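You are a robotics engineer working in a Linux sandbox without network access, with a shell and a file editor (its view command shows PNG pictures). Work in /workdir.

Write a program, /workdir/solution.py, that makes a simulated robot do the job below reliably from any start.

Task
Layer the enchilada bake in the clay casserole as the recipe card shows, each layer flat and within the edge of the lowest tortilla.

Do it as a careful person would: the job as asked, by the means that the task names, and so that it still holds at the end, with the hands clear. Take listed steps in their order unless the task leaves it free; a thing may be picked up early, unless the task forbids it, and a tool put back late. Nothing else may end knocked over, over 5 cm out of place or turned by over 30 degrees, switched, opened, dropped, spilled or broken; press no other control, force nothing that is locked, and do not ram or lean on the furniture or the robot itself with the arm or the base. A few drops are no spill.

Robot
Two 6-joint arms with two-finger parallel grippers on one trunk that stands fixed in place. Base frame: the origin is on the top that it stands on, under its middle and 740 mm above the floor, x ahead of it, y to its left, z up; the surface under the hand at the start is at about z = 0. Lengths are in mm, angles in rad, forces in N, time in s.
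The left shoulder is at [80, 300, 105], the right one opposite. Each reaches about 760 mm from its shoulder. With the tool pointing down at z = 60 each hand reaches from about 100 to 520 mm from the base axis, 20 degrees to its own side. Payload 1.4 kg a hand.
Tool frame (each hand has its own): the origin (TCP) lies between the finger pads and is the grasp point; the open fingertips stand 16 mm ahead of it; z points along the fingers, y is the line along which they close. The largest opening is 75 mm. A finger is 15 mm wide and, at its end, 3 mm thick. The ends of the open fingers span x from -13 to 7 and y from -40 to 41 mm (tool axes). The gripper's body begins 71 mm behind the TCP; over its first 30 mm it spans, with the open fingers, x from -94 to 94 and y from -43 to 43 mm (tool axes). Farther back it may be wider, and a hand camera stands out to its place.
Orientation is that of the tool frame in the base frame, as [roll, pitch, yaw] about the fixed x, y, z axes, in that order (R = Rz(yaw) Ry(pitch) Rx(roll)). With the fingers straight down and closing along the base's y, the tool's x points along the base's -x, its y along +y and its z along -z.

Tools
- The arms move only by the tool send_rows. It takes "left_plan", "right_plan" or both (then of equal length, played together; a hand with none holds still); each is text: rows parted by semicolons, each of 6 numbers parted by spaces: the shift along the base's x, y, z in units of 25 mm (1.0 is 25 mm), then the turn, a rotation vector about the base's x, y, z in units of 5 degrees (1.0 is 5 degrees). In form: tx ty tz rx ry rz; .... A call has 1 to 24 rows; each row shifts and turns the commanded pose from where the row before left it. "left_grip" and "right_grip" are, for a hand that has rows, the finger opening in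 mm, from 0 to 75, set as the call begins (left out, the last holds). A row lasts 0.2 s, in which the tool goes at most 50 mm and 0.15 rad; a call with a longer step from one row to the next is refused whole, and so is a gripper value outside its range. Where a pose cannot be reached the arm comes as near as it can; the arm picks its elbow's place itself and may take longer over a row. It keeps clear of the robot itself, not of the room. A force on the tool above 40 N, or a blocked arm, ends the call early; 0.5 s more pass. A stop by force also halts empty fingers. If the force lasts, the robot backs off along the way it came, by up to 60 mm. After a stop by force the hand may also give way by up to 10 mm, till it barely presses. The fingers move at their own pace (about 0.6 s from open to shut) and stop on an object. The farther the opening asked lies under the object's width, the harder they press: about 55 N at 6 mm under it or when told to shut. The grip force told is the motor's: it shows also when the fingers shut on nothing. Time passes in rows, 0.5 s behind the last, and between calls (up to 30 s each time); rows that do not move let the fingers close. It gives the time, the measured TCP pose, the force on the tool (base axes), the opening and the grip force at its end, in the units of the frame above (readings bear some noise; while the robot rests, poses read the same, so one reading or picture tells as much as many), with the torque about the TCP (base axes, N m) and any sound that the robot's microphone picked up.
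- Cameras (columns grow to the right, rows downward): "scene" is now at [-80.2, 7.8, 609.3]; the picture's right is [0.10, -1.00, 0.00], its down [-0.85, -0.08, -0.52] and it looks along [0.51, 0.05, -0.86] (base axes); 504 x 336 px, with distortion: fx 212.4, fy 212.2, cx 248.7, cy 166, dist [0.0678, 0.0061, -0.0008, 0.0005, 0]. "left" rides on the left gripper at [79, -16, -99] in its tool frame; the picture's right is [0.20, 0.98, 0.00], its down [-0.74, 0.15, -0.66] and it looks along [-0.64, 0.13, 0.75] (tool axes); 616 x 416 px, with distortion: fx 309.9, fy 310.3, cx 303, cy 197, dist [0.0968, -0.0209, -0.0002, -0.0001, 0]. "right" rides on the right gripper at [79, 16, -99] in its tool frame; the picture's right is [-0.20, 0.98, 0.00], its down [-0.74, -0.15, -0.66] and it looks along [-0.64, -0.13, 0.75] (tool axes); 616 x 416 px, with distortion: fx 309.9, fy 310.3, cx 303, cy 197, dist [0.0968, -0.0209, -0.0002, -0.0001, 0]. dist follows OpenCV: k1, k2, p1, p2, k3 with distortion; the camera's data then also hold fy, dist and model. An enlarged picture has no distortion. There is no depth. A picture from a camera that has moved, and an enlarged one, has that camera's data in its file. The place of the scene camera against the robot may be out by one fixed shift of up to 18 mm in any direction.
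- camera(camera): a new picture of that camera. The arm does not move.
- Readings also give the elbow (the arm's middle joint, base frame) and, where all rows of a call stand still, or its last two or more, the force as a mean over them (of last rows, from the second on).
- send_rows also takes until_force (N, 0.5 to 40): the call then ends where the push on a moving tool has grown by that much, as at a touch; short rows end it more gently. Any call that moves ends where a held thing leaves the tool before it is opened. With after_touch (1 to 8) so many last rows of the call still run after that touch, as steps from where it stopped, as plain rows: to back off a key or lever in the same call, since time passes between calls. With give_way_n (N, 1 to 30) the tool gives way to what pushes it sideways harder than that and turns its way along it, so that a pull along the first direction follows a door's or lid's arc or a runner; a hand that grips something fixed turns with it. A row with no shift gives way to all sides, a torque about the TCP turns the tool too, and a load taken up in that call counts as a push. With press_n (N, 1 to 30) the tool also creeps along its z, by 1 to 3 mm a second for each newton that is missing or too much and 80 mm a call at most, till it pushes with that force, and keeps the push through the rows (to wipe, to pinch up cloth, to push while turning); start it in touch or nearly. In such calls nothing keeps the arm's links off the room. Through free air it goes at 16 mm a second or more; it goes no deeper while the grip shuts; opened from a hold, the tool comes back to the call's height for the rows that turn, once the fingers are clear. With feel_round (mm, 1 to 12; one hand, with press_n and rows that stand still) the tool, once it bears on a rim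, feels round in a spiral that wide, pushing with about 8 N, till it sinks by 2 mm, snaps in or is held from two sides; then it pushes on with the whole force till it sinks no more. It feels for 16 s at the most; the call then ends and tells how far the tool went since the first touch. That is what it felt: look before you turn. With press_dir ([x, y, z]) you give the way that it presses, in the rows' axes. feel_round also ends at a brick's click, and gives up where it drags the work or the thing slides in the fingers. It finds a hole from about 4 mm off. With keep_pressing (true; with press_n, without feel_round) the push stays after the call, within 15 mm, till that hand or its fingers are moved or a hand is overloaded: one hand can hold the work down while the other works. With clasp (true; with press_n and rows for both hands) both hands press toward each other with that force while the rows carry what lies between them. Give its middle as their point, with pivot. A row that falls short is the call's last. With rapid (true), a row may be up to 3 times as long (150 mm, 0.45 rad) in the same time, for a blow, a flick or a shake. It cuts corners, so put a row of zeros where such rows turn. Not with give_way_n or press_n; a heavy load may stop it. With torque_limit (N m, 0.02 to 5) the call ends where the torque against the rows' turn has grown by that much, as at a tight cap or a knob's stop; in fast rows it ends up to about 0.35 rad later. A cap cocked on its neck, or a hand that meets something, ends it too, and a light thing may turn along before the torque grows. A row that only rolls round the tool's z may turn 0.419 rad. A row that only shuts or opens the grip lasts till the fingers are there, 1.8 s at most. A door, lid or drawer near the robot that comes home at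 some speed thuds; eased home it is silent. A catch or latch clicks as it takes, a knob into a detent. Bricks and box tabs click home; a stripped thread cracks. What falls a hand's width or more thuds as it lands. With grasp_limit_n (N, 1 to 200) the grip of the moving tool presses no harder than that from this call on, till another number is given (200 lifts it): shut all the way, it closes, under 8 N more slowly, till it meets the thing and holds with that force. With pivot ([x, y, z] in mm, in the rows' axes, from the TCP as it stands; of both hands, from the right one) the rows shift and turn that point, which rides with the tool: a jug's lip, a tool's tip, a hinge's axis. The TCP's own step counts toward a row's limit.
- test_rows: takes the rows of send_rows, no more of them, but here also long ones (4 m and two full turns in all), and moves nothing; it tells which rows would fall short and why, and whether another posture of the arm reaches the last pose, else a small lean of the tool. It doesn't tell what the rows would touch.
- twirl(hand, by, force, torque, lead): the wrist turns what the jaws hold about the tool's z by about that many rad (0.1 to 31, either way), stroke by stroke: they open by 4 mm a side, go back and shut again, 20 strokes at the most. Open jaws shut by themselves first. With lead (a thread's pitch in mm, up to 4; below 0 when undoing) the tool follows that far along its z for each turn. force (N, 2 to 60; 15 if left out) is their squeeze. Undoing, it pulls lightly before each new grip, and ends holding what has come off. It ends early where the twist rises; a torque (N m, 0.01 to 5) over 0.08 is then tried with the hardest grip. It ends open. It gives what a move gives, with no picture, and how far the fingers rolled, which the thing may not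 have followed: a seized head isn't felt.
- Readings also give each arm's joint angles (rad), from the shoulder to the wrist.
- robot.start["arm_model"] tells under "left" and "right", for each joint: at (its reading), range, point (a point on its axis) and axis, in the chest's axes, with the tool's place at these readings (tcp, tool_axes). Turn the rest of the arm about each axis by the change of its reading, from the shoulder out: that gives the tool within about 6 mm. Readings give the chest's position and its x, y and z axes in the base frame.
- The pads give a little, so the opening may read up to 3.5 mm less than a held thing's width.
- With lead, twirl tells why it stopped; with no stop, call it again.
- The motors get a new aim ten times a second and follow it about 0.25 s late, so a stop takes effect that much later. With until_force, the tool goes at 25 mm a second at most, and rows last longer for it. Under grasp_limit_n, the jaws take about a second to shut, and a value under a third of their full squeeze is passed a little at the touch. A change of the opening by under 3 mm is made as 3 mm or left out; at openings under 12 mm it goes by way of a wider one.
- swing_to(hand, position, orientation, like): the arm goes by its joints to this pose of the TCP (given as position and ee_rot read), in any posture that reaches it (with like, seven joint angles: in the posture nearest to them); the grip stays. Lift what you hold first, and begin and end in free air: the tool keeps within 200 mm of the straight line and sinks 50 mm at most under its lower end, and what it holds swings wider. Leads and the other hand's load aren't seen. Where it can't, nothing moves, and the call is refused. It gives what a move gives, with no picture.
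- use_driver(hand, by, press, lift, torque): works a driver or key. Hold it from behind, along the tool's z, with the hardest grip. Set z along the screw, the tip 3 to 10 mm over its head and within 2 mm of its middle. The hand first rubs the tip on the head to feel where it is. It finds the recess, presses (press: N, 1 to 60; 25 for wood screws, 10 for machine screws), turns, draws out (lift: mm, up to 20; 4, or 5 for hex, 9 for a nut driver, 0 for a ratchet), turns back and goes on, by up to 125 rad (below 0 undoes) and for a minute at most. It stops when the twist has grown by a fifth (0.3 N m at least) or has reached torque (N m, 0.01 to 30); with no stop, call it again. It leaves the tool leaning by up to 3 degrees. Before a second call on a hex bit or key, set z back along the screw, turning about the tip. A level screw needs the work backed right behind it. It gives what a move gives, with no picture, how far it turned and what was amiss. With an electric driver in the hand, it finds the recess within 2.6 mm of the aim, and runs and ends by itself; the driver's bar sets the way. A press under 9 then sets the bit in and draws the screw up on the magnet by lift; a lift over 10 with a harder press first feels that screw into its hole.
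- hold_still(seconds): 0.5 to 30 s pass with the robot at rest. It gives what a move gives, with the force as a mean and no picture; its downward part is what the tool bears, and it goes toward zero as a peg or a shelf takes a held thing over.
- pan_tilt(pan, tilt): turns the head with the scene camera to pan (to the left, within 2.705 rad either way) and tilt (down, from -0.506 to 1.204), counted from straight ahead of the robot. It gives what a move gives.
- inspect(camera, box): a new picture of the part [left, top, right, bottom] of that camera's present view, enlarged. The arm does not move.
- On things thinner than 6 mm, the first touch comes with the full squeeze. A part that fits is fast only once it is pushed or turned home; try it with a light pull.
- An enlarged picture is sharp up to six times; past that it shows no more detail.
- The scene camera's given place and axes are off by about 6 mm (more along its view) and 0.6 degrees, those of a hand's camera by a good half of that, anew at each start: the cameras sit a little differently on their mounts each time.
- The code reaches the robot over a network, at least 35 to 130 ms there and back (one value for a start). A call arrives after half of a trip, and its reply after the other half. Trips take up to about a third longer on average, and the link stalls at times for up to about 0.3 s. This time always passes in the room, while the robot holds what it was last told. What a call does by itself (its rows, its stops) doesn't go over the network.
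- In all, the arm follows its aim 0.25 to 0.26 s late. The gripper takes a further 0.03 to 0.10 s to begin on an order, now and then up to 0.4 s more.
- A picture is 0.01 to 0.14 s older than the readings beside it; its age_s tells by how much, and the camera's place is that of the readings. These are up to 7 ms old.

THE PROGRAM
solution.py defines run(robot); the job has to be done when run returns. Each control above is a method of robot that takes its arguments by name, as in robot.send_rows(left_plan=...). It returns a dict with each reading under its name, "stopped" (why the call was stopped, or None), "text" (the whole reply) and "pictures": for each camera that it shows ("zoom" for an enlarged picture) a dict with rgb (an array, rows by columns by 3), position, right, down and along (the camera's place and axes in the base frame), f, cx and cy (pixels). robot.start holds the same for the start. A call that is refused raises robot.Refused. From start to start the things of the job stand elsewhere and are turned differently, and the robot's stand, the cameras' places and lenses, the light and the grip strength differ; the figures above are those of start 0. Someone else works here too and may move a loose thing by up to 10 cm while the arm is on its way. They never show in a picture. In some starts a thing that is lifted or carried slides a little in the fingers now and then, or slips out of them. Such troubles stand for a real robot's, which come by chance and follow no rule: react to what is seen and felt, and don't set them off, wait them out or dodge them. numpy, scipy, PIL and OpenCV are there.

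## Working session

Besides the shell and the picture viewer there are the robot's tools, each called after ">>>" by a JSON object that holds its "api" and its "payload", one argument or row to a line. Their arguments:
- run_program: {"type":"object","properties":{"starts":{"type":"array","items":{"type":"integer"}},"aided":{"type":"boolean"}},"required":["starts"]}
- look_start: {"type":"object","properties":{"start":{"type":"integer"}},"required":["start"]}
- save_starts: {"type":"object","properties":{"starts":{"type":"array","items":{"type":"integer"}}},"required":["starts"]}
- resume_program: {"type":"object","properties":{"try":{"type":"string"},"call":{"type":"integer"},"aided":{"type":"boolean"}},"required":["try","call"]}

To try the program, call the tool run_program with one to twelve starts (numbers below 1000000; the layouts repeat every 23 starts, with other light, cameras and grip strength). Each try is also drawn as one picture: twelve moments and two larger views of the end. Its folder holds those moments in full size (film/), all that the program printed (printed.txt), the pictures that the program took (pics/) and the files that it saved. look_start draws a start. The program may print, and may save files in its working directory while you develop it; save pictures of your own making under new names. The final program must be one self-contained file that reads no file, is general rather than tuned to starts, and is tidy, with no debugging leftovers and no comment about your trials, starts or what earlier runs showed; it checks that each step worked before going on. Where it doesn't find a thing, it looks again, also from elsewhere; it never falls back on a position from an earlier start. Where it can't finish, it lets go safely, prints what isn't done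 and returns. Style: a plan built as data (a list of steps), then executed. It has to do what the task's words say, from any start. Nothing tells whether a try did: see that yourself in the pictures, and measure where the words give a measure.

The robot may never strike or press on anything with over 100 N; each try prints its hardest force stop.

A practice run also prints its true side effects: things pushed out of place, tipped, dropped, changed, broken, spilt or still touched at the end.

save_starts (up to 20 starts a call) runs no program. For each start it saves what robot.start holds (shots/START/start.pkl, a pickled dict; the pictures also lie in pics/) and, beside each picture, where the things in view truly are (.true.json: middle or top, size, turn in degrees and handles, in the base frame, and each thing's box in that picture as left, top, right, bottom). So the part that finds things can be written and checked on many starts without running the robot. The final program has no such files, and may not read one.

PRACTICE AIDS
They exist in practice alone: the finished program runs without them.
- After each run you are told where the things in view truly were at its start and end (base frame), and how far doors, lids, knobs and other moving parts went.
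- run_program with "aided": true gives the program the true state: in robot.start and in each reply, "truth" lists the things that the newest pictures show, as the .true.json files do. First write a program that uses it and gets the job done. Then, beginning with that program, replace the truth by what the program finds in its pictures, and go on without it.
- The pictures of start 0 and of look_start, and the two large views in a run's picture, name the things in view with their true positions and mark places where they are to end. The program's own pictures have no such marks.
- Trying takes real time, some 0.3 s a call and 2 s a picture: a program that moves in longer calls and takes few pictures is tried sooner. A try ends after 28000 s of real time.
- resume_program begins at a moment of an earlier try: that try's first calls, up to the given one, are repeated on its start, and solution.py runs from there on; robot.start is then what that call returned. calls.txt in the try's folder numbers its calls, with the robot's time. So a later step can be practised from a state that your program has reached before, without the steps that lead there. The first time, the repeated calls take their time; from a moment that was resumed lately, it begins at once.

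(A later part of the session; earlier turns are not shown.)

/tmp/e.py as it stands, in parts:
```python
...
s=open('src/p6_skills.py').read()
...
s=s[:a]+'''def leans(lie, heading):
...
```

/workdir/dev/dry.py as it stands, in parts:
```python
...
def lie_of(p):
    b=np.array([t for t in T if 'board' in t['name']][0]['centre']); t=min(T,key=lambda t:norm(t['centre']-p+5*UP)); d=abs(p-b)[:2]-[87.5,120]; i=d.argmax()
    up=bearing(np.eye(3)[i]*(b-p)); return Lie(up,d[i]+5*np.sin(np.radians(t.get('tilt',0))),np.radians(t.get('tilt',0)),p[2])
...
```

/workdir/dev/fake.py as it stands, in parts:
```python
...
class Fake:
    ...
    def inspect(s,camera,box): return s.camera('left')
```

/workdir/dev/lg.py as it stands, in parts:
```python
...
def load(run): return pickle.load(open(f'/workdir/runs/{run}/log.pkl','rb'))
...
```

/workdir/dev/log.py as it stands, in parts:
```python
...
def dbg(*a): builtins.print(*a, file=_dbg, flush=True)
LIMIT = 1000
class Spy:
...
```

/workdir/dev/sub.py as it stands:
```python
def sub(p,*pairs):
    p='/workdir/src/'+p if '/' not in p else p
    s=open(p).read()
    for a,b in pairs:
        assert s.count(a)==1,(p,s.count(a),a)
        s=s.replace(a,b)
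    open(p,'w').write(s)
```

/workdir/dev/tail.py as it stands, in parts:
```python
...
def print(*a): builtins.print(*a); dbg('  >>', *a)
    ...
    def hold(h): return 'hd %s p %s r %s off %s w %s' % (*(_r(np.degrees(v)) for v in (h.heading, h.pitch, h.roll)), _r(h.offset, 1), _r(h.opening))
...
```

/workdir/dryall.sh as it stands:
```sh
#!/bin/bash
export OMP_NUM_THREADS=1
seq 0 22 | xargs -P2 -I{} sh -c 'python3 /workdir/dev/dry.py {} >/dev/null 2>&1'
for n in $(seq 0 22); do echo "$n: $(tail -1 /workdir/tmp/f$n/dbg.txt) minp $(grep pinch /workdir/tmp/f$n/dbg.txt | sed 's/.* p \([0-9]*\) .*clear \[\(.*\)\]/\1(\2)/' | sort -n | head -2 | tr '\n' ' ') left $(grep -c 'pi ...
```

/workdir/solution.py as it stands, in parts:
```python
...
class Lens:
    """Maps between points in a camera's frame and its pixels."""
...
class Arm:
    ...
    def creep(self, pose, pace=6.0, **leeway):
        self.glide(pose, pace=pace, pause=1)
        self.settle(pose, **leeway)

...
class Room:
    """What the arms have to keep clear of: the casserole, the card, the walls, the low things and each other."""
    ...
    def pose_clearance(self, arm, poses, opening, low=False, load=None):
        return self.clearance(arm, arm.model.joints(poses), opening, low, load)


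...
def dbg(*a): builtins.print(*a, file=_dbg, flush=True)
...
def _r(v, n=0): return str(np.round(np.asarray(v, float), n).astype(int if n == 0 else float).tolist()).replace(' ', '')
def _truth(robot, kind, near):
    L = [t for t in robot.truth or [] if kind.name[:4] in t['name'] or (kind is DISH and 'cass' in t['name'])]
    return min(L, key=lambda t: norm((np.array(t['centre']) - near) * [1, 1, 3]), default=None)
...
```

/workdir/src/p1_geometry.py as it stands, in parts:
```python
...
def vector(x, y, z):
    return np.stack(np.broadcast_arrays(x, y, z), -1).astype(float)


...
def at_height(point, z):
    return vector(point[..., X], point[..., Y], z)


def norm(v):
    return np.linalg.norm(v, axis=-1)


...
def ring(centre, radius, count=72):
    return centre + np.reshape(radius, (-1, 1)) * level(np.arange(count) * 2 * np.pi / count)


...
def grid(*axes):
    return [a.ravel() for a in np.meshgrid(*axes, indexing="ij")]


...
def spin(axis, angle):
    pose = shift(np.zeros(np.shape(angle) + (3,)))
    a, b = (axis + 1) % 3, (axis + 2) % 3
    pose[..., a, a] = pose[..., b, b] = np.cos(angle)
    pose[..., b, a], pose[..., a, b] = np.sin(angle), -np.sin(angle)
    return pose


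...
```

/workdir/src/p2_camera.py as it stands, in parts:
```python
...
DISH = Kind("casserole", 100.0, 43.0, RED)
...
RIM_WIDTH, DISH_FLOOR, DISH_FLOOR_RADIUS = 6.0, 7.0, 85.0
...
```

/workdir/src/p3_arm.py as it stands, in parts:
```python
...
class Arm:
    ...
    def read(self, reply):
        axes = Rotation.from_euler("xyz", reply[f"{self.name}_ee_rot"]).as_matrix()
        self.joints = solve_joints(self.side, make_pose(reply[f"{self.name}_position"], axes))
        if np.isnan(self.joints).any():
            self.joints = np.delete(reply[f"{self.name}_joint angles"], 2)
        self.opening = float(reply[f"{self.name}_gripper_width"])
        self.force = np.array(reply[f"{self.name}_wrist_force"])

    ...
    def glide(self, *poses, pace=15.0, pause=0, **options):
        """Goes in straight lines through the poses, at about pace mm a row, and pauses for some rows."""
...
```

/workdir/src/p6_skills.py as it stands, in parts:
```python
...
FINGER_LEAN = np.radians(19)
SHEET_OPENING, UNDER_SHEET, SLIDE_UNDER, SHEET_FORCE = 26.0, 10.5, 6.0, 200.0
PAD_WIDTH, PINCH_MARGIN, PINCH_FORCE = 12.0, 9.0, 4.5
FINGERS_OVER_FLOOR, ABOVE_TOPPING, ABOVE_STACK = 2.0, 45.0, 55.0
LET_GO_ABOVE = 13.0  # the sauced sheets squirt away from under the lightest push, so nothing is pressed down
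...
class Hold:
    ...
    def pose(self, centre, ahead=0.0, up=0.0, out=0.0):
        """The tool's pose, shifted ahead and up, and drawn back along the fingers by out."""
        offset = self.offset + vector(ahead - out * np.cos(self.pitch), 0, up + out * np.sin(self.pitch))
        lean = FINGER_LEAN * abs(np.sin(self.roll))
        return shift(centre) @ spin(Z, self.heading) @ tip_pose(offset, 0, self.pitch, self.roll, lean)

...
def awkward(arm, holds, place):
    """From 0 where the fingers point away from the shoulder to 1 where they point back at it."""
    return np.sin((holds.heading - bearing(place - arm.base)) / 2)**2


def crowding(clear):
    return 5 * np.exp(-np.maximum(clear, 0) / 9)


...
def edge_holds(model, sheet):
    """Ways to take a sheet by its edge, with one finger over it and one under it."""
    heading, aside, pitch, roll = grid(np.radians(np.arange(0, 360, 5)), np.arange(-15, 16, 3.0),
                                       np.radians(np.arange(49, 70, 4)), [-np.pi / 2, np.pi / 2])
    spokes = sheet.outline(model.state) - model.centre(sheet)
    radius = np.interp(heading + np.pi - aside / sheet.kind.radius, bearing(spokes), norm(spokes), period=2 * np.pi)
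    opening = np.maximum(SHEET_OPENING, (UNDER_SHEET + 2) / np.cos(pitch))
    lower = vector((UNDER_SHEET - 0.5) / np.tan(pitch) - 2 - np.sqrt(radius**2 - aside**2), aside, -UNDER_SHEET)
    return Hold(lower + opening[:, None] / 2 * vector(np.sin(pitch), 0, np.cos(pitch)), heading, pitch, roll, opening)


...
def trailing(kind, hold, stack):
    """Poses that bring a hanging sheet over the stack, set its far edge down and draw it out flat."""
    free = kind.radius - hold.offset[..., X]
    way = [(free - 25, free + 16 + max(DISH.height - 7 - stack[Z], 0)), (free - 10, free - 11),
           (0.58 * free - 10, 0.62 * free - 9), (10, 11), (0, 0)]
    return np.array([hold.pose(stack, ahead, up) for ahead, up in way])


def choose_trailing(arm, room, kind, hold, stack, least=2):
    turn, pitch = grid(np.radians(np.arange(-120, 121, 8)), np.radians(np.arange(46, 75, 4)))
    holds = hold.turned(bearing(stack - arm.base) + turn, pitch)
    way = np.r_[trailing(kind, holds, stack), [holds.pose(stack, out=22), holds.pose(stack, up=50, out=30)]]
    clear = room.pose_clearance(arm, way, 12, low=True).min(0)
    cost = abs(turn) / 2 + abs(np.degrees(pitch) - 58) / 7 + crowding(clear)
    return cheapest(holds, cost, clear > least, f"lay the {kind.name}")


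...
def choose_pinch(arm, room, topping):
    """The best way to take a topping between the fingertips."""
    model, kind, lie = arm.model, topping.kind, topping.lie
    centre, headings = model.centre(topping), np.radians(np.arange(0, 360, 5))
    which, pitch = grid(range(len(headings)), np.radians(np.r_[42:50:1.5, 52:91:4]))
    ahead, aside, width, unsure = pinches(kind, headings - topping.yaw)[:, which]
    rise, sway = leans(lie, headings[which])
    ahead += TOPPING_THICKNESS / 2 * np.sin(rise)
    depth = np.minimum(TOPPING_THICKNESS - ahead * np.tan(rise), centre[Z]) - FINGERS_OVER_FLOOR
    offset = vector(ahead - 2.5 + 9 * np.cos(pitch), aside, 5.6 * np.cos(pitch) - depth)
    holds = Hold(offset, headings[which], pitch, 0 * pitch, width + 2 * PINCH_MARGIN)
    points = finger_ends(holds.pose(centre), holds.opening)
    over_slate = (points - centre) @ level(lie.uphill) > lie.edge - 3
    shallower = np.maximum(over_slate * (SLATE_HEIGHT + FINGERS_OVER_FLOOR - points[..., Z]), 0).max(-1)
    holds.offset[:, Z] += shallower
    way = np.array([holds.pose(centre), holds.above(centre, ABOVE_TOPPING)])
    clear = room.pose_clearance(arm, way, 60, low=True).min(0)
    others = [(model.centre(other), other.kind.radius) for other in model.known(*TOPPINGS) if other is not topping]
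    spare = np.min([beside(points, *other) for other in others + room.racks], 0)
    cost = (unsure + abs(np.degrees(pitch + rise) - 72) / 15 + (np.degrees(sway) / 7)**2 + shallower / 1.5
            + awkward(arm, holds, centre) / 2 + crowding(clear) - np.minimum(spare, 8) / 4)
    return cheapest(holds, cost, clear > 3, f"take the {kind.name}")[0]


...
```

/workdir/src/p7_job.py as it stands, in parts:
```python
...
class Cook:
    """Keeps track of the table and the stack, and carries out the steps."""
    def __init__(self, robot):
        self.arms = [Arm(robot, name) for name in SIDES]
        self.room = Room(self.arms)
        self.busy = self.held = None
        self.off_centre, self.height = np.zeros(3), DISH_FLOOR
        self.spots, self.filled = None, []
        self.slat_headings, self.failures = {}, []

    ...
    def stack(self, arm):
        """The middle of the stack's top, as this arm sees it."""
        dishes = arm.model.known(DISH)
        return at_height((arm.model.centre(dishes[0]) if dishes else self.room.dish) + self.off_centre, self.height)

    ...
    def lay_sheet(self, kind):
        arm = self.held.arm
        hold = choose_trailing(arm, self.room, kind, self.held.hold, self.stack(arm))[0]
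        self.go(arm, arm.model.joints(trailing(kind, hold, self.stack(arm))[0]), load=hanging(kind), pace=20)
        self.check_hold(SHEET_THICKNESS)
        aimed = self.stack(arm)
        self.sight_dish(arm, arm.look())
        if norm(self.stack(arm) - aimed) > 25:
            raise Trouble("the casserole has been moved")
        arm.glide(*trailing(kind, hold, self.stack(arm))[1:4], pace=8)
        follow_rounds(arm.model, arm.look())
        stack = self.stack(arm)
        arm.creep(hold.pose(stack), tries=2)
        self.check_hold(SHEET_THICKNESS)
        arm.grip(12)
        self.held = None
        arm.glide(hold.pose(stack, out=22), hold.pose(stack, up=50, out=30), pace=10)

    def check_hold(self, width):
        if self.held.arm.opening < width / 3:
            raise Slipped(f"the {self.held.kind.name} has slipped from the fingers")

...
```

```bash
cd /workdir; cat > dev/stages.py <<'E'
import pickle,sys,glob,numpy as np
def RR(hd): return np.array([[np.cos(hd),-np.sin(hd),0],[np.sin(hd),np.cos(hd),0],[0,0,1]])
rows=[]
for d in sorted(glob.glob('runs/%s*'%sys.argv[1])):
    st,calls=pickle.load(open(d+'/log.pkl','rb')); N=pickle.load(open(d+'/notes.pkl','rb')); S=pickle.load(open(d+'/snaps.pkl','rb'))
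    for x in N:
        if x[0]!='choose_trailing' or x[6]!=5 or x[2][6] not in sys.argv[2]: continue
        name='tort' if 'tort' in x[2] else 'chee'; k=x[1]; R=RR(float(x[4]['heading'])); arm=x[3]
        cams=[i for i in range(k,len(calls)) if calls[i][0]=='camera'][:3]
        rel=next((i for i in range(k,len(calls)) if calls[i][1].get(arm+'_grip')==12),None)
        if rel is None or len(cams)<3: continue
        dish=[t for t in calls[cams[2]][3]['truth'] if 'cass' in t['name']][0]['centre']; off=[s for s in S if s['i']==cams[2]][0]['off']
        aim=np.array(dish)*[1,1,0]+off
        def at(i):
            T=[t for t in calls[i][3].get('truth') or [] if name in t['name'] and np.linalg.norm((t['centre']-aim)[:2])<90]
            if not T: return np.full(3,np.nan)
            return (max(T,key=lambda t:t['centre'][2])['centre']-aim)@R
        P=[at(i) for i in (cams[0],cams[1],rel-1,rel,cams[2])]; rows.append(P)
        print(x[2][6],d[14:].ljust(3),'r%3.0f'%np.degrees(x[4]['roll']),'held %3.0f,%3.0f'%tuple(x[4]['offset'][:2]),calls[rel-1][3][arm+'_gripper_width'],' | '.join('%3.0f,%3.0f,%3.0f'%tuple(p) for p in P))
P=np.array(rows); np.set_printoptions(precision=1,suppress=True)
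print('mean',np.nanmean(P,0)[:,:2].T,'sd',np.nanstd(P,0)[:,:2].T)
for a in range(4): print('final minus',a,np.nanmean(P[:,4]-P[:,a],0),np.nanstd(P[:,4]-P[:,a],0))
E
python dev/stages.py 017 47 | sort -s -k1,1
```

```text
 [-3.1 -4.  -3.7 -4.  -3.8]] sd [[2.6 1.9 1.7 2.  2. ]
 [5.9 5.9 6.  6.  5.9]]
4 1   r 90 held -54,-10 1.4  46,-12,123 |  12,-10, 21 |   4,-10, 20 |   4,-10, 19 |   3,-10, 19
4 11  r-90 held -54, -3 1.7  46, -2,126 |   8, -4, 23 |  -0, -3, 22 |  -0, -3, 21 |  -0, -3, 18
4 14  r 90 held -57, -2 1.5  48,  7,131 |   6,  5, 23 |  -1,  4, 20 |  -1,  4, 20 |  -1,  4, 18
4 15  r-90 held -52,  1 1.6  53, -5,130 |  12, -3, 28 |   2, -2, 26 |   4, -3, 26 |   3, -3, 23
4 17  r-90 held -52, -1 1.6  45,  1,128 |   7,  1, 25 |  -1,  1, 23 |  -1,  1, 22 |  -1,  1, 19
4 2   r-90 held -54,  7 1.7  49, -1,129 |   6, -1, 24 |  -3, -3, 21 |  -3, -3, 20 |  -3, -3, 19
4 21  r-90 held -55,  2 1.6  50, -3,129 |   7, -2, 23 |  -1, -1, 21 |  -1, -1, 21 |  -1, -1, 19
4 3   r-90 held -47,-14 1.7  40,-12,123 |  10, -5, 23 |   1, -6, 21 |   1, -6, 21 |   1, -6, 18
4 4   r-90 held -52, -3 1.7  50, -3,129 |   9, -4, 24 |  -0, -2, 22 |  -0, -2, 22 |  -2, -2, 19
4 7   r-90 held -52, -2 1.5  50, -3,127 |   7, -5, 25 |   1, -5, 23 |   1, -5, 22 |   0, -5, 20
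4 8   r-90 held -53,  4 1.7  51, -1,125 |   8, -2, 23 |   1, -3, 21 |   1, -3, 20 |   1, -3, 18
4 9   r-90 held -52, -1 1.8  48,  7,128 |   9,  3, 24 |   0,  4, 21 |  -0,  4, 21 |  -0,  4, 18
7 1   r-90 held -58,  3 0.8  49,  2,124 |  10,  4, 35 |   5,  5, 33 |   6,  5, 32 |   6,  5, 32
7 14  r-90 held -55,  2 1.4  48,-13,129 |   8,-14, 34 |   1,-13, 34 |   2,-13, 33 |   2,-13, 31
7 15  r 90 held -55, -1 1.4  47,  2,125 |  13, -1, 39 |   2,  1, 38 |   2,  0, 37 |   2,  1, 36
7 17  r 90 held -56,  1 1.6  51, -1,124 |  11, -3, 36 |   3, -3, 34 |   4, -3, 33 |   3, -3, 32
7 3   r 90 held -50, -0 1.7  47,  3,125 |   8, -1, 35 |  -0,  1, 34 |   0, -1, 34 |   0, -1, 32
7 4   r 90 held -52,  2 1.7  50, -7,127 |  10, -9, 36 |   2, -8, 35 |   2, -8, 34 |   2, -8, 32
7 8   r-90 held -53, -1 1.4  48, -8,121 |   9,-18, 34 |   1,-18, 33 |   1,-19, 32 |   2,-18, 29
7 9   r-90 held -53, -3 1.6  47,-13,123 |   8,-12, 36 |   2,-12, 34 |   2,-13, 33 |   2,-12, 32
final minus 0 [ -47.2   -0.8 -102.1] [3.1 3.3 8. ]
final minus 1 [-7.9  0.2 -4.3] [1.6 1.  1.1]
final minus 2 [-0.  -0.2 -2.6] [0.7 0.4 0.9]
final minus 3 [-0.3  0.1 -1.9] [0.5 0.4 1. ]
mean [[48.1  8.8  0.9  1.2  0.9]
```

```bash
cd /workdir; cp -r src old/src_ctx7; python - <<'E'
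import sys; sys.path.insert(0,'dev')
from sub import sub
sub('p6_skills.py',
("SHEET_OPENING, UNDER_SHEET, SLIDE_UNDER, SHEET_FORCE = 26.0,","SHEET_OPENING, UNDER_SHEET, SLIDE_UNDER, SHEET_FORCE = 35.0,"),
("FINGERS_OVER_FLOOR, ABOVE_TOPPING, ABOVE_STACK = 2.0,","FINGERS_OVER_FLOOR, ABOVE_TOPPING, ABOVE_STACK = 1.0,"),
("opening = np.maximum(SHEET_OPENING, (UNDER_SHEET + 2) / np.cos(pitch))","opening = np.maximum(SHEET_OPENING, (UNDER_SHEET + 4) / np.cos(pitch))"),
("""    free = kind.radius - hold.offset[..., X]
    way = [(free - 25, free + 16 + max(DISH.height - 7 - stack[Z], 0)), (free - 10, free - 11),
           (0.58 * free - 10, 0.62 * free - 9), (10, 11), (0, 0)]
""","""    free, sunk = kind.radius - hold.offset[..., X], np.clip(DISH.height - stack[Z], 0, kind.radius)
    at_rim = np.sqrt(sunk * (2 * kind.radius - sunk)) + 8
    short = max(kind.radius + 15 - np.sqrt((DISH.radius - RIM_WIDTH)**2 - at_rim**2), 10)  # the rim would fold it back
    way = [(free - short - 8, free + max(sunk + 9, 16)), (free - short + 3, free - 4),
           (0.58 * free - short, 0.62 * free - 9), (10, 11), (0, 0)]
"""),
("holds.pose(stack, out=22), holds.pose(stack, up=50, out=30)]]","holds.pose(stack, out=27), holds.pose(stack, up=50, out=34)]]"),
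("""    which, pitch = grid(range(len(headings)), np.radians(np.r_[42:50:1.5, 52:91:4]))
""","""    which, pitch, short = grid(range(len(headings)), np.radians(np.r_[42:50:1.5, 52:91:4]), [0, 0.5, 1])
"""),
("""    offset = vector(ahead - 2.5 + 9 * np.cos(pitch), aside, 5.6 * np.cos(pitch) - depth)
""","""    flat = np.interp(np.degrees(pitch + rise), [46, 56, 72, 90], [1, 0.45, 0.1, 0])  # flat fingers must reach well past
    offset = vector(ahead - 1.5 + flat * (15.5 - 10 * short), aside, 5.6 * np.cos(pitch) - depth)
"""),
("""    cost = (unsure + abs(np.degrees(pitch + rise) - 72) / 15 + (np.degrees(sway) / 7)**2 + shallower / 1.5
            + awkward(arm, holds, centre) / 2 + crowding(clear) - np.minimum(spare, 8) / 4)
""","""    cost = (unsure * (1.5 + flat * (1.5 + 3 * short)) + short * flat + abs(np.degrees(pitch + rise) - 72) / 15
            + (np.degrees(sway) / 7)**2 + shallower / 1.5 + awkward(arm, holds, centre) / 2
            + crowding(clear) - np.minimum(spare, 8) / 4)
"""))
sub('p7_job.py',
("arm.glide(hold.pose(stack, out=22), hold.pose(stack, up=50, out=30), pace=10)","arm.glide(hold.pose(stack, out=27), hold.pose(stack, up=50, out=34), pace=10)"))
s=open('dev/dry.py').read()
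s=s.replace("b=np.array([t for t in T if 'board' in t['name']][0]['centre']);","b=np.array(([t for t in T if 'board' in t['name']]+[dict(centre=[470,-220,4])])[0]['centre']);")
open('dev/dry.py','w').write(s)
E
time ./dryall.sh
```

```text
0: end 717.6000000000226 calls 503 pics 105 cpu 11 minp 44(14) 64(30)  left 0
1: end 735.0000000000259 calls 487 pics 105 cpu 12 minp 48(17) 56(35)  left 0
2: end 746.0000000000282 calls 507 pics 107 cpu 13 minp 45(16) 45(9)  left 1
3: end 832.6000000000417 calls 562 pics 122 cpu 15 minp 42(8) 52(29)  left 0
4: end 763.2000000000312 calls 522 pics 108 cpu 14 minp 42(8) 56(22)  left 1
5: end 741.2000000000269 calls 506 pics 104 cpu 12 minp 64(28) 72(10)  left 0
6: end 738.0000000000261 calls 511 pics 106 cpu 13 minp 60(39) 68(21)  left 0
7: end 747.4000000000283 calls 510 pics 109 cpu 14 minp 42(10) 48(20)  left 1
8: end 723.6000000000237 calls 497 pics 103 cpu 15 minp 60(29) 60(33)  left 0
9: end 745.4000000000274 calls 506 pics 106 cpu 12 minp 44(13) 46(18)  left 1
10: end 761.4000000000296 calls 506 pics 107 cpu 14 minp 52(24) 64(32)  left 1
11: end 758.6000000000292 calls 523 pics 114 cpu 14 minp 68(48) 72(27)  left 2
12: end 790.0000000000358 calls 534 pics 115 cpu 17 minp 56(19) 56(20)  left 1
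13: end 736.2000000000266 calls 492 pics 105 cpu 15 minp 52(26) 56(32)  left 1
14: end 744.8000000000275 calls 502 pics 103 cpu 13 minp 42(4) 64(32)  left 0
15: end 752.8000000000281 calls 514 pics 111 cpu 15 minp 50(25) 60(29)  left 1
16: end 715.8000000000221 calls 502 pics 104 cpu 12 minp 45(16) 60(37)  left 0
17: end 721.6000000000238 calls 485 pics 102 cpu 14 minp 52(24) 60(41)  left 0
18: end 753.2000000000278 calls 512 pics 109 cpu 14 minp 60(26) 60(26)  left 1
19: end 734.0000000000267 calls 495 pics 107 cpu 15 minp 56(26) 56(36)  left 0
20: end 730.8000000000247 calls 504 pics 106 cpu 13 minp 52(29) 56(18)  left 1
21: end 736.6000000000269 calls 496 pics 105 cpu 14 minp 45(18) 56(36)  left 1
22: end 762.8000000000311 calls 510 pics 106 cpu 15 minp 56(24) 60(32)  left 1
real	2m46.158s
user	4m59.527s
sys	0m19.457s
```

```bash
cd /workdir; sed -n 14,135p src/p4_vision.py; sed -n 1,112p src/p2_camera.py
```

```text
    score: float
    lie: Lie = None


class TopView:
    """A shot redrawn on a plane: for each cell its place and its colour, and whether it is seen."""

    def __init__(self, model, shot, centre, half, step, flattest=0.35, slope=(0, 0, 0)):
        self.model, self.shot, self.camera, self.step = model, shot, model.camera(shot.joints), step
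        self.eye = place_of(self.camera)
        cells = np.arange(-(half // step), half // step + 1) * step
        x, y = cells[:, None], cells[None, :]
        self.places = centre + vector(x, y, x * slope[X] + y * slope[Y])
        pixels = np.clip(model.project(self.camera, self.places), -9, 9999).astype(np.float32)
        rays = self.eye - self.places
        self.seen = lookup(shot.free, pixels) & (rays[..., Z] > flattest * norm(rays))
        self.rgb = cv2.remap(np.float32(shot.rgb), pixels, None, cv2.INTER_LINEAR)

    def channel(self, tint):
        return tinted(self.rgb, tint)

    def disc(self, radius):
        return cv2.getStructuringElement(cv2.MORPH_ELLIPSE, (2 * int(radius / self.step) + 1,) * 2)

    def shows_well(self, points, margin=22):
        """Which of the points are seen from near and from above, with all that lies round them."""
        rays = self.eye - self.places
        well = np.uint8(self.seen & (norm(rays) < 380) & (rays[..., Z] > 0.6 * norm(rays)))
        well = cv2.erode(well, self.disc(margin), borderType=cv2.BORDER_CONSTANT, borderValue=0)
        return lookup(well > 0, (points - self.places[0, 0])[..., 1::-1] / self.step)

    def smoothed(self, image, blur):
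        seen = np.float32(self.seen)
        total, weight = (cv2.GaussianBlur(part, (0, 0), blur / self.step) for part in (image * seen, seen))
        return total / (weight + 1e-6)

    def slopes(self, tint, blur, faint):
        """The way in which the tint grows at each cell; about 1 long at any edge that is more than faint."""
        image = self.channel(tint)
        slopes = np.array(np.gradient(self.smoothed(image, blur) - self.smoothed(image, 4 * blur))) * 3.5 * blur / self.step
        return np.float32(slopes * self.seen / (maximum_filter(np.hypot(*slopes), 3) + faint))

    def match(self, slopes, covers, size, yaw, fewest):
        """For each cell, how well the edges about it fit the shape; less where under that share of it shows."""
        half = int(size / self.step) + 4
        fine = (np.arange(-3 * half - 1, 3 * half + 2) / 3) * self.step
        x, y = fine[:, None], fine[None, :]
        shape = np.float32(covers(x * np.cos(yaw) + y * np.sin(yaw), y * np.cos(yaw) - x * np.sin(yaw)))
        edges = np.array(np.gradient(cv2.GaussianBlur(shape, (0, 0), 1.8)[1::3, 1::3]))
        fit, shown = (sum(cv2.filter2D(image, -1, kernel, borderType=cv2.BORDER_CONSTANT) for image, kernel in pairs)
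                      for pairs in (zip(slopes, edges), [(np.float32(self.seen), np.hypot(*edges))]))
        return fit / np.maximum(shown, fewest * np.hypot(*edges).sum())

    def greenness(self, kind):
        """For each cell, how much of what lies about it is as green as this kind of thing."""
        green = np.uint8(self.seen & (self.channel(GREEN) > self.shot.plain_green + kind.greener[0]))
        green = cv2.morphologyEx(cv2.medianBlur(green, 3), cv2.MORPH_CLOSE, self.disc(0.7 * kind.radius))
        return cv2.GaussianBlur(np.float32(green), (0, 0), 0.55 * kind.radius / self.step, borderType=cv2.BORDER_CONSTANT)

    def find(self, kind, least, fewest=0.8, yaws=None):
        """The things of this kind that show here, the clearest first."""
        if yaws is None or not kind.face:
            yaws = np.radians(np.arange(0, 360, 12)) if kind.face else [0.0]
        if kind is JALAPENO:
            scores = self.greenness(kind)[None]
        else:
            slopes = self.slopes(kind.tint, 0.9 * self.step, 0.25 if kind in SHEETS else 0.08)
            scores = np.array([self.match(slopes, kind.covers, kind.radius, yaw, fewest) for yaw in yaws])
        score = scores.max(0)
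        peaks = (score > least) & (score == maximum_filter(score, int(kind.radius / self.step) * 2 + 1))
        sightings = []
        for i, j in np.argwhere(peaks[1:-1, 1:-1]) + 1:
            turn = scores[:, i, j].argmax()
            between_cells = vector(summit(*scores[turn, i - 1:i + 2, j]), summit(*scores[turn, i, j - 1:j + 2]), 0)
            centre = self.places[i, j] + self.step * between_cells
            sightings.append(Sighting(kind, centre, self.model.project(self.camera, centre[None])[0],
                                      yaws[turn], score[i, j]))
        return sorted(sightings, key=lambda sighting: -sighting.score)


def summit(before, at, after):
    """Where the parabola through three evenly spaced values peaks, counted from the middle one."""
    return float(np.clip((after - before) / (4 * at - 2 * before - 2 * after + 1e-9), -0.5, 0.5))


def tints_at(model, shot, tint, points):
    """The tint in which a shot shows these points; NaN where it doesn't show them."""
    pixels = model.project(model.camera(shot.joints), points) + 0.5
    index = np.clip(pixels, 0, model.lens.size - 1).astype(int)
    return np.where(lookup(shot.free, pixels), tinted(shot.rgb[index[..., 1], index[..., 0]], tint), np.nan)


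def ring_tint(model, shot, tint, centre, radius, percentile=50):
    values = tints_at(model, shot, tint, ring(centre, radius, 36))
    return np.nanpercentile(values, percentile) if np.isfinite(values).any() else np.nan


def share_shown(model, shot, landmark, flattest=0.4):
    """How much of a landmark's outline the shot should show."""
    camera, outline = model.camera(shot.joints), landmark.outline(model.state)
    rays = place_of(camera) - outline
    return (lookup(shot.free, model.project(camera, outline)) & (rays[:, Z] > flattest * norm(rays))).mean()


def follow_rounds(model, shot):
    """Fits the round things that should be in view; gives those that turn out not to be there."""
    shares = {landmark: share_shown(model, shot, landmark) for landmark in model.known(*ROUNDS)}
    shown = [landmark for landmark in shares if shares[landmark] > 0.2]
    before = model.state, model.covariance
    model.fit_rounds(shot, shown)
    missed = [landmark for landmark in shown if landmark.support < 0.35]
    if missed:
        model.state, model.covariance = before
        model.fit_rounds(shot, [landmark for landmark in shown if landmark not in missed])
    return [landmark for landmark in missed if shares[landmark] > 0.5]


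def sight_rounds(model, shot):
    """The casserole and the sheets that a shot shows, the clearest first."""
    eye = place_of(model.camera(shot.joints))
    high = TopView(model, shot, at_height(eye, DISH.height), 500, 6, 0.4)
    low = TopView(model, shot, at_height(eye, TORTILLA.height), 480, 4, 0.4)


# ------------------------------------------------------------------------------------ pictures

class Lens:
    """Maps between points in a camera's frame and its pixels."""

    def __init__(self, picture):
        self.size = np.array(picture["rgb"].shape[1::-1])
        self.focal = np.array([picture["f"], picture.get("fy", picture["f"])])
        self.middle = np.array([picture["cx"], picture["cy"]])
        self.radial = np.asarray(picture.get("dist", [0, 0]), float)[:2]

    def stretch(self, plane):
        r2 = np.minimum((plane**2).sum(-1, keepdims=True), 2.5)
        return 1 + r2 * (self.radial[0] + r2 * self.radial[1])

    def pixels(self, points):
        plane = points[..., :2] / np.maximum(points[..., 2:], 1e-3)
        return plane * self.stretch(plane) * self.focal + self.middle

    def rays(self, pixels):
        plane = seen = (pixels - self.middle) / self.focal
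        for _ in range(6):
            plane = seen / self.stretch(plane)
        rays = vector(plane[..., 0], plane[..., 1], 1)
        return rays / norm(rays)[..., None]


def seen_from(camera, points):
    return (points - place_of(camera)[..., None, :]) @ camera[..., :3, :3]


def lookup(mask, pixels):
    """The mask's values at these pixels; False outside it."""
    size = np.array(mask.shape[::-1])
    pixels = np.nan_to_num(pixels, nan=-1.0)
    index = np.clip(pixels, 0, size - 1).astype(int)
    return mask[index[..., 1], index[..., 0]] & ((pixels >= 0) & (pixels < size)).all(-1)


BRIGHT, PALE, RED, GREEN, WARM = (1, 0, 0), (0, 0, 1), (1, -1, 0), (-0.6, 1, -0.4), (1, 0, -1)


def tinted(rgb, tint):
    """A weighted sum of the colours' logarithms; with weights that add up to 0, shade hardly changes it."""
    return np.log(rgb + np.float32(12)) @ np.float32(tint)


class Shot:
    """A hand camera's picture, the joint angles at which it was taken, and the part that the hand leaves free."""

    def __init__(self, rgb, joints, free):
        self.rgb, self.joints, self.free = cv2.GaussianBlur(rgb, (0, 0), 0.8), joints, free
        self.plain_green = np.median(tinted(self.rgb[::4, ::4], GREEN))

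    def channel(self, tint):
        return tinted(self.rgb, tint)


def find_edges(image, pixels, reach, least):
    """Where the image falls most steeply across an outline, going to its left-hand side.

    Gives the outline's normals, the edge points, and which of those are clear edges.
    """
    along = np.gradient(pixels, axis=0)
    normals = np.c_[-along[:, 1], along[:, 0]] / (norm(along)[:, None] + 1e-9)
    steps = np.arange(-reach - 1, reach + 1.01, 0.25)
    samples = pixels[:, None] + steps[:, None] * normals[:, None]
    fall = -4 * np.gradient(map_coordinates(image, samples.T[::-1], order=1, mode="nearest").T, axis=1)
    best = fall.argmax(1)
    clear = (fall.max(1) > least) & (abs(steps[best]) <= reach)
    return normals, samples[np.arange(len(best)), best], clear


# -------------------------------------------------------------------------------------- things

def mushroom_face(x, y):
    cap = (np.hypot(x / 19.3, (y + 4) / 21.8) < 1) & (y > -4.5)
    gills = np.hypot((abs(x) - 12) / 4.8, (y + 1.6) / 2.1) < 1
    return cap & ~gills | (abs(x) < 6.5) & (y > -17.5) & (y < 0)


def onion_face(x, y):
    return (np.hypot(x, y + 11) < 22) & (y > -11)


@dataclass(frozen=True)
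class Kind:
    """A kind of thing: its size, the height of its edge, the tint in which it stands out, by how much
    it is greener than the table, and its face unless that is round."""
    name: str
    radius: float
    height: float
    tint: tuple
    greener: tuple = (-np.inf, np.inf)
    face: object = None

    def covers(self, x, y):
        return self.face(x, y) if self.face else np.hypot(x, y) < self.radius


DISH = Kind("casserole", 100.0, 43.0, RED)
TORTILLA = Kind("tortilla", 69.1, 19.0, BRIGHT)
CHEESE = Kind("cheese slice", 56.2, 19.0, BRIGHT)
MUSHROOM = Kind("mushroom slice", 20.0, 10.0, PALE, (-0.03, 0.04), mushroom_face)
ONION = Kind("onion slice", 24.0, 10.0, PALE, (0.018, 0.11), onion_face)
JALAPENO = Kind("jalapeno ring", 14.0, 10.0, GREEN, (0.12, np.inf))
SHEETS, TOPPINGS = (TORTILLA, CHEESE), (MUSHROOM, ONION, JALAPENO)
ROUNDS = (DISH, *SHEETS)
RIM_WIDTH, DISH_FLOOR, DISH_FLOOR_RADIUS = 6.0, 7.0, 85.0
SHEET_THICKNESS, TOPPING_THICKNESS, SLATE_HEIGHT = 2.0, 10.0, 8.0
```

```bash
cd /workdir; cat >> src/p4_vision.py <<'E'


class Head:
    """The head's camera, which can watch the casserole while a hand is in it."""

    def __init__(self, robot):
        self.robot, self.whole = robot, robot.start["pictures"]["scene"]

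    @staticmethod
    def project(picture, points):
        axes = np.transpose([picture["right"], picture["down"], picture["along"]])
        return Lens(picture).pixels((points - picture["position"]) @ axes)

    def close_up(self, centre, radius):
        pixels = self.project(self.whole, ring(centre, radius, 16))
        box = np.clip([pixels.min(0), pixels.max(0)], 0, Lens(self.whole).size - 1)
        return self.robot.inspect(camera="scene", box=box.astype(int).ravel().tolist())["pictures"]["zoom"]
E
python - <<'E'
import sys; sys.path.insert(0,'dev')
from sub import sub
sub('p7_job.py',
("        self.room = Room(self.arms)\n","        self.room, self.head = Room(self.arms), Head(robot)\n"),
("""        stack = self.stack(arm)
        arm.creep(hold.pose(stack), tries=2)
""","""        stack = self.stack(arm)
        hold = self.line_up(hold, stack)
        arm.creep(hold.pose(stack), tries=2)
"""),
("""    def check_hold(self, width):
""","""    def line_up(self, hold, stack):
        \"\"\"Draws the sheet sideways, while it is still held, till it lies over the middle of the stack.\"\"\"
        arm = self.held.arm
        for _ in range(3):
            aside = self.sheet_aside(hold)
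            moved = replace(hold, offset=hold.offset - vector(0, np.clip(aside, -12, 12), 0))
            if abs(aside) < 2.5 or self.room.pose_clearance(arm, moved.pose(stack)[None], 12, low=True) < 2:
                break
            hold = moved
            arm.creep(hold.pose(stack, 10, 11), 4, tries=2)
        return hold

    def check_hold(self, width):
"""))
E
cat > dev/exp_c.py <<'E'

def _true_aside(c, hold):
    rb = c.head.robot; c.head.close_up(c.room.dish, 135); kind = c.held.kind if c.held else c._kind
    d = _truth(rb, DISH, c.room.dish)
    if not d: return 0
    d = at_height(np.array(d['centre'], float), 0)
    L = [t for t in rb.truth if kind.name[:4] in t['name'] and norm((t['centre'] - d)[:2]) < 70]
    if not L: dbg('   N none'); return 0
    t = max(L, key=lambda t: t['centre'][2]); e = (t['centre'] - d - c.off_centre) @ spin(Z, hold.heading)[:3, :3]
    rb.notes.append(('zoom', len(rb.calls) - 1, rb.tag, c.busy.name, dict(vars(hold)), [c.room.dish, c.off_centre, c.busy.joints], c.height, bool(c.held)))
    dbg('   N', 'y', _r(hold.offset[1], 1), 'tip', _r((c.busy.tip - c.stack(c.busy)) @ spin(Z, hold.heading)[:3, :3], 1), 'e', _r(e), t['lies_open'], c.busy.opening)
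    c._kind, c._hold = kind, hold
    return e[1]
Cook.sheet_aside = _true_aside
_lay = Cook.lay_sheet
def _lay2(c, kind): _lay(c, kind); _true_aside(c, c._hold)
Cook.lay_sheet = _lay2
E
cat mk.sh; ./mk.sh dev/exp_c.py; python -c "import ast;ast.parse(open('solution.py').read())"; grep -n "def ring" -A4 src/p1_geometry.py
```

```text
#!/bin/bash
cat src/p*.py dev/log.py $1 dev/tail.py > solution.py
54:def ring(centre, radius, count=72):
55-    return centre + np.reshape(radius, (-1, 1)) * level(np.arange(count) * 2 * np.pi / count)
56-
57-
58-def from_segment(points, a, b):
```

```bash
cd /workdir; sed -i 's/^LIMIT = 1000/LIMIT = 1200/' dev/log.py; ./mk.sh dev/exp_c.py; python -m pyflakes solution.py 2>/dev/null | head
```

```text
(no output)
```

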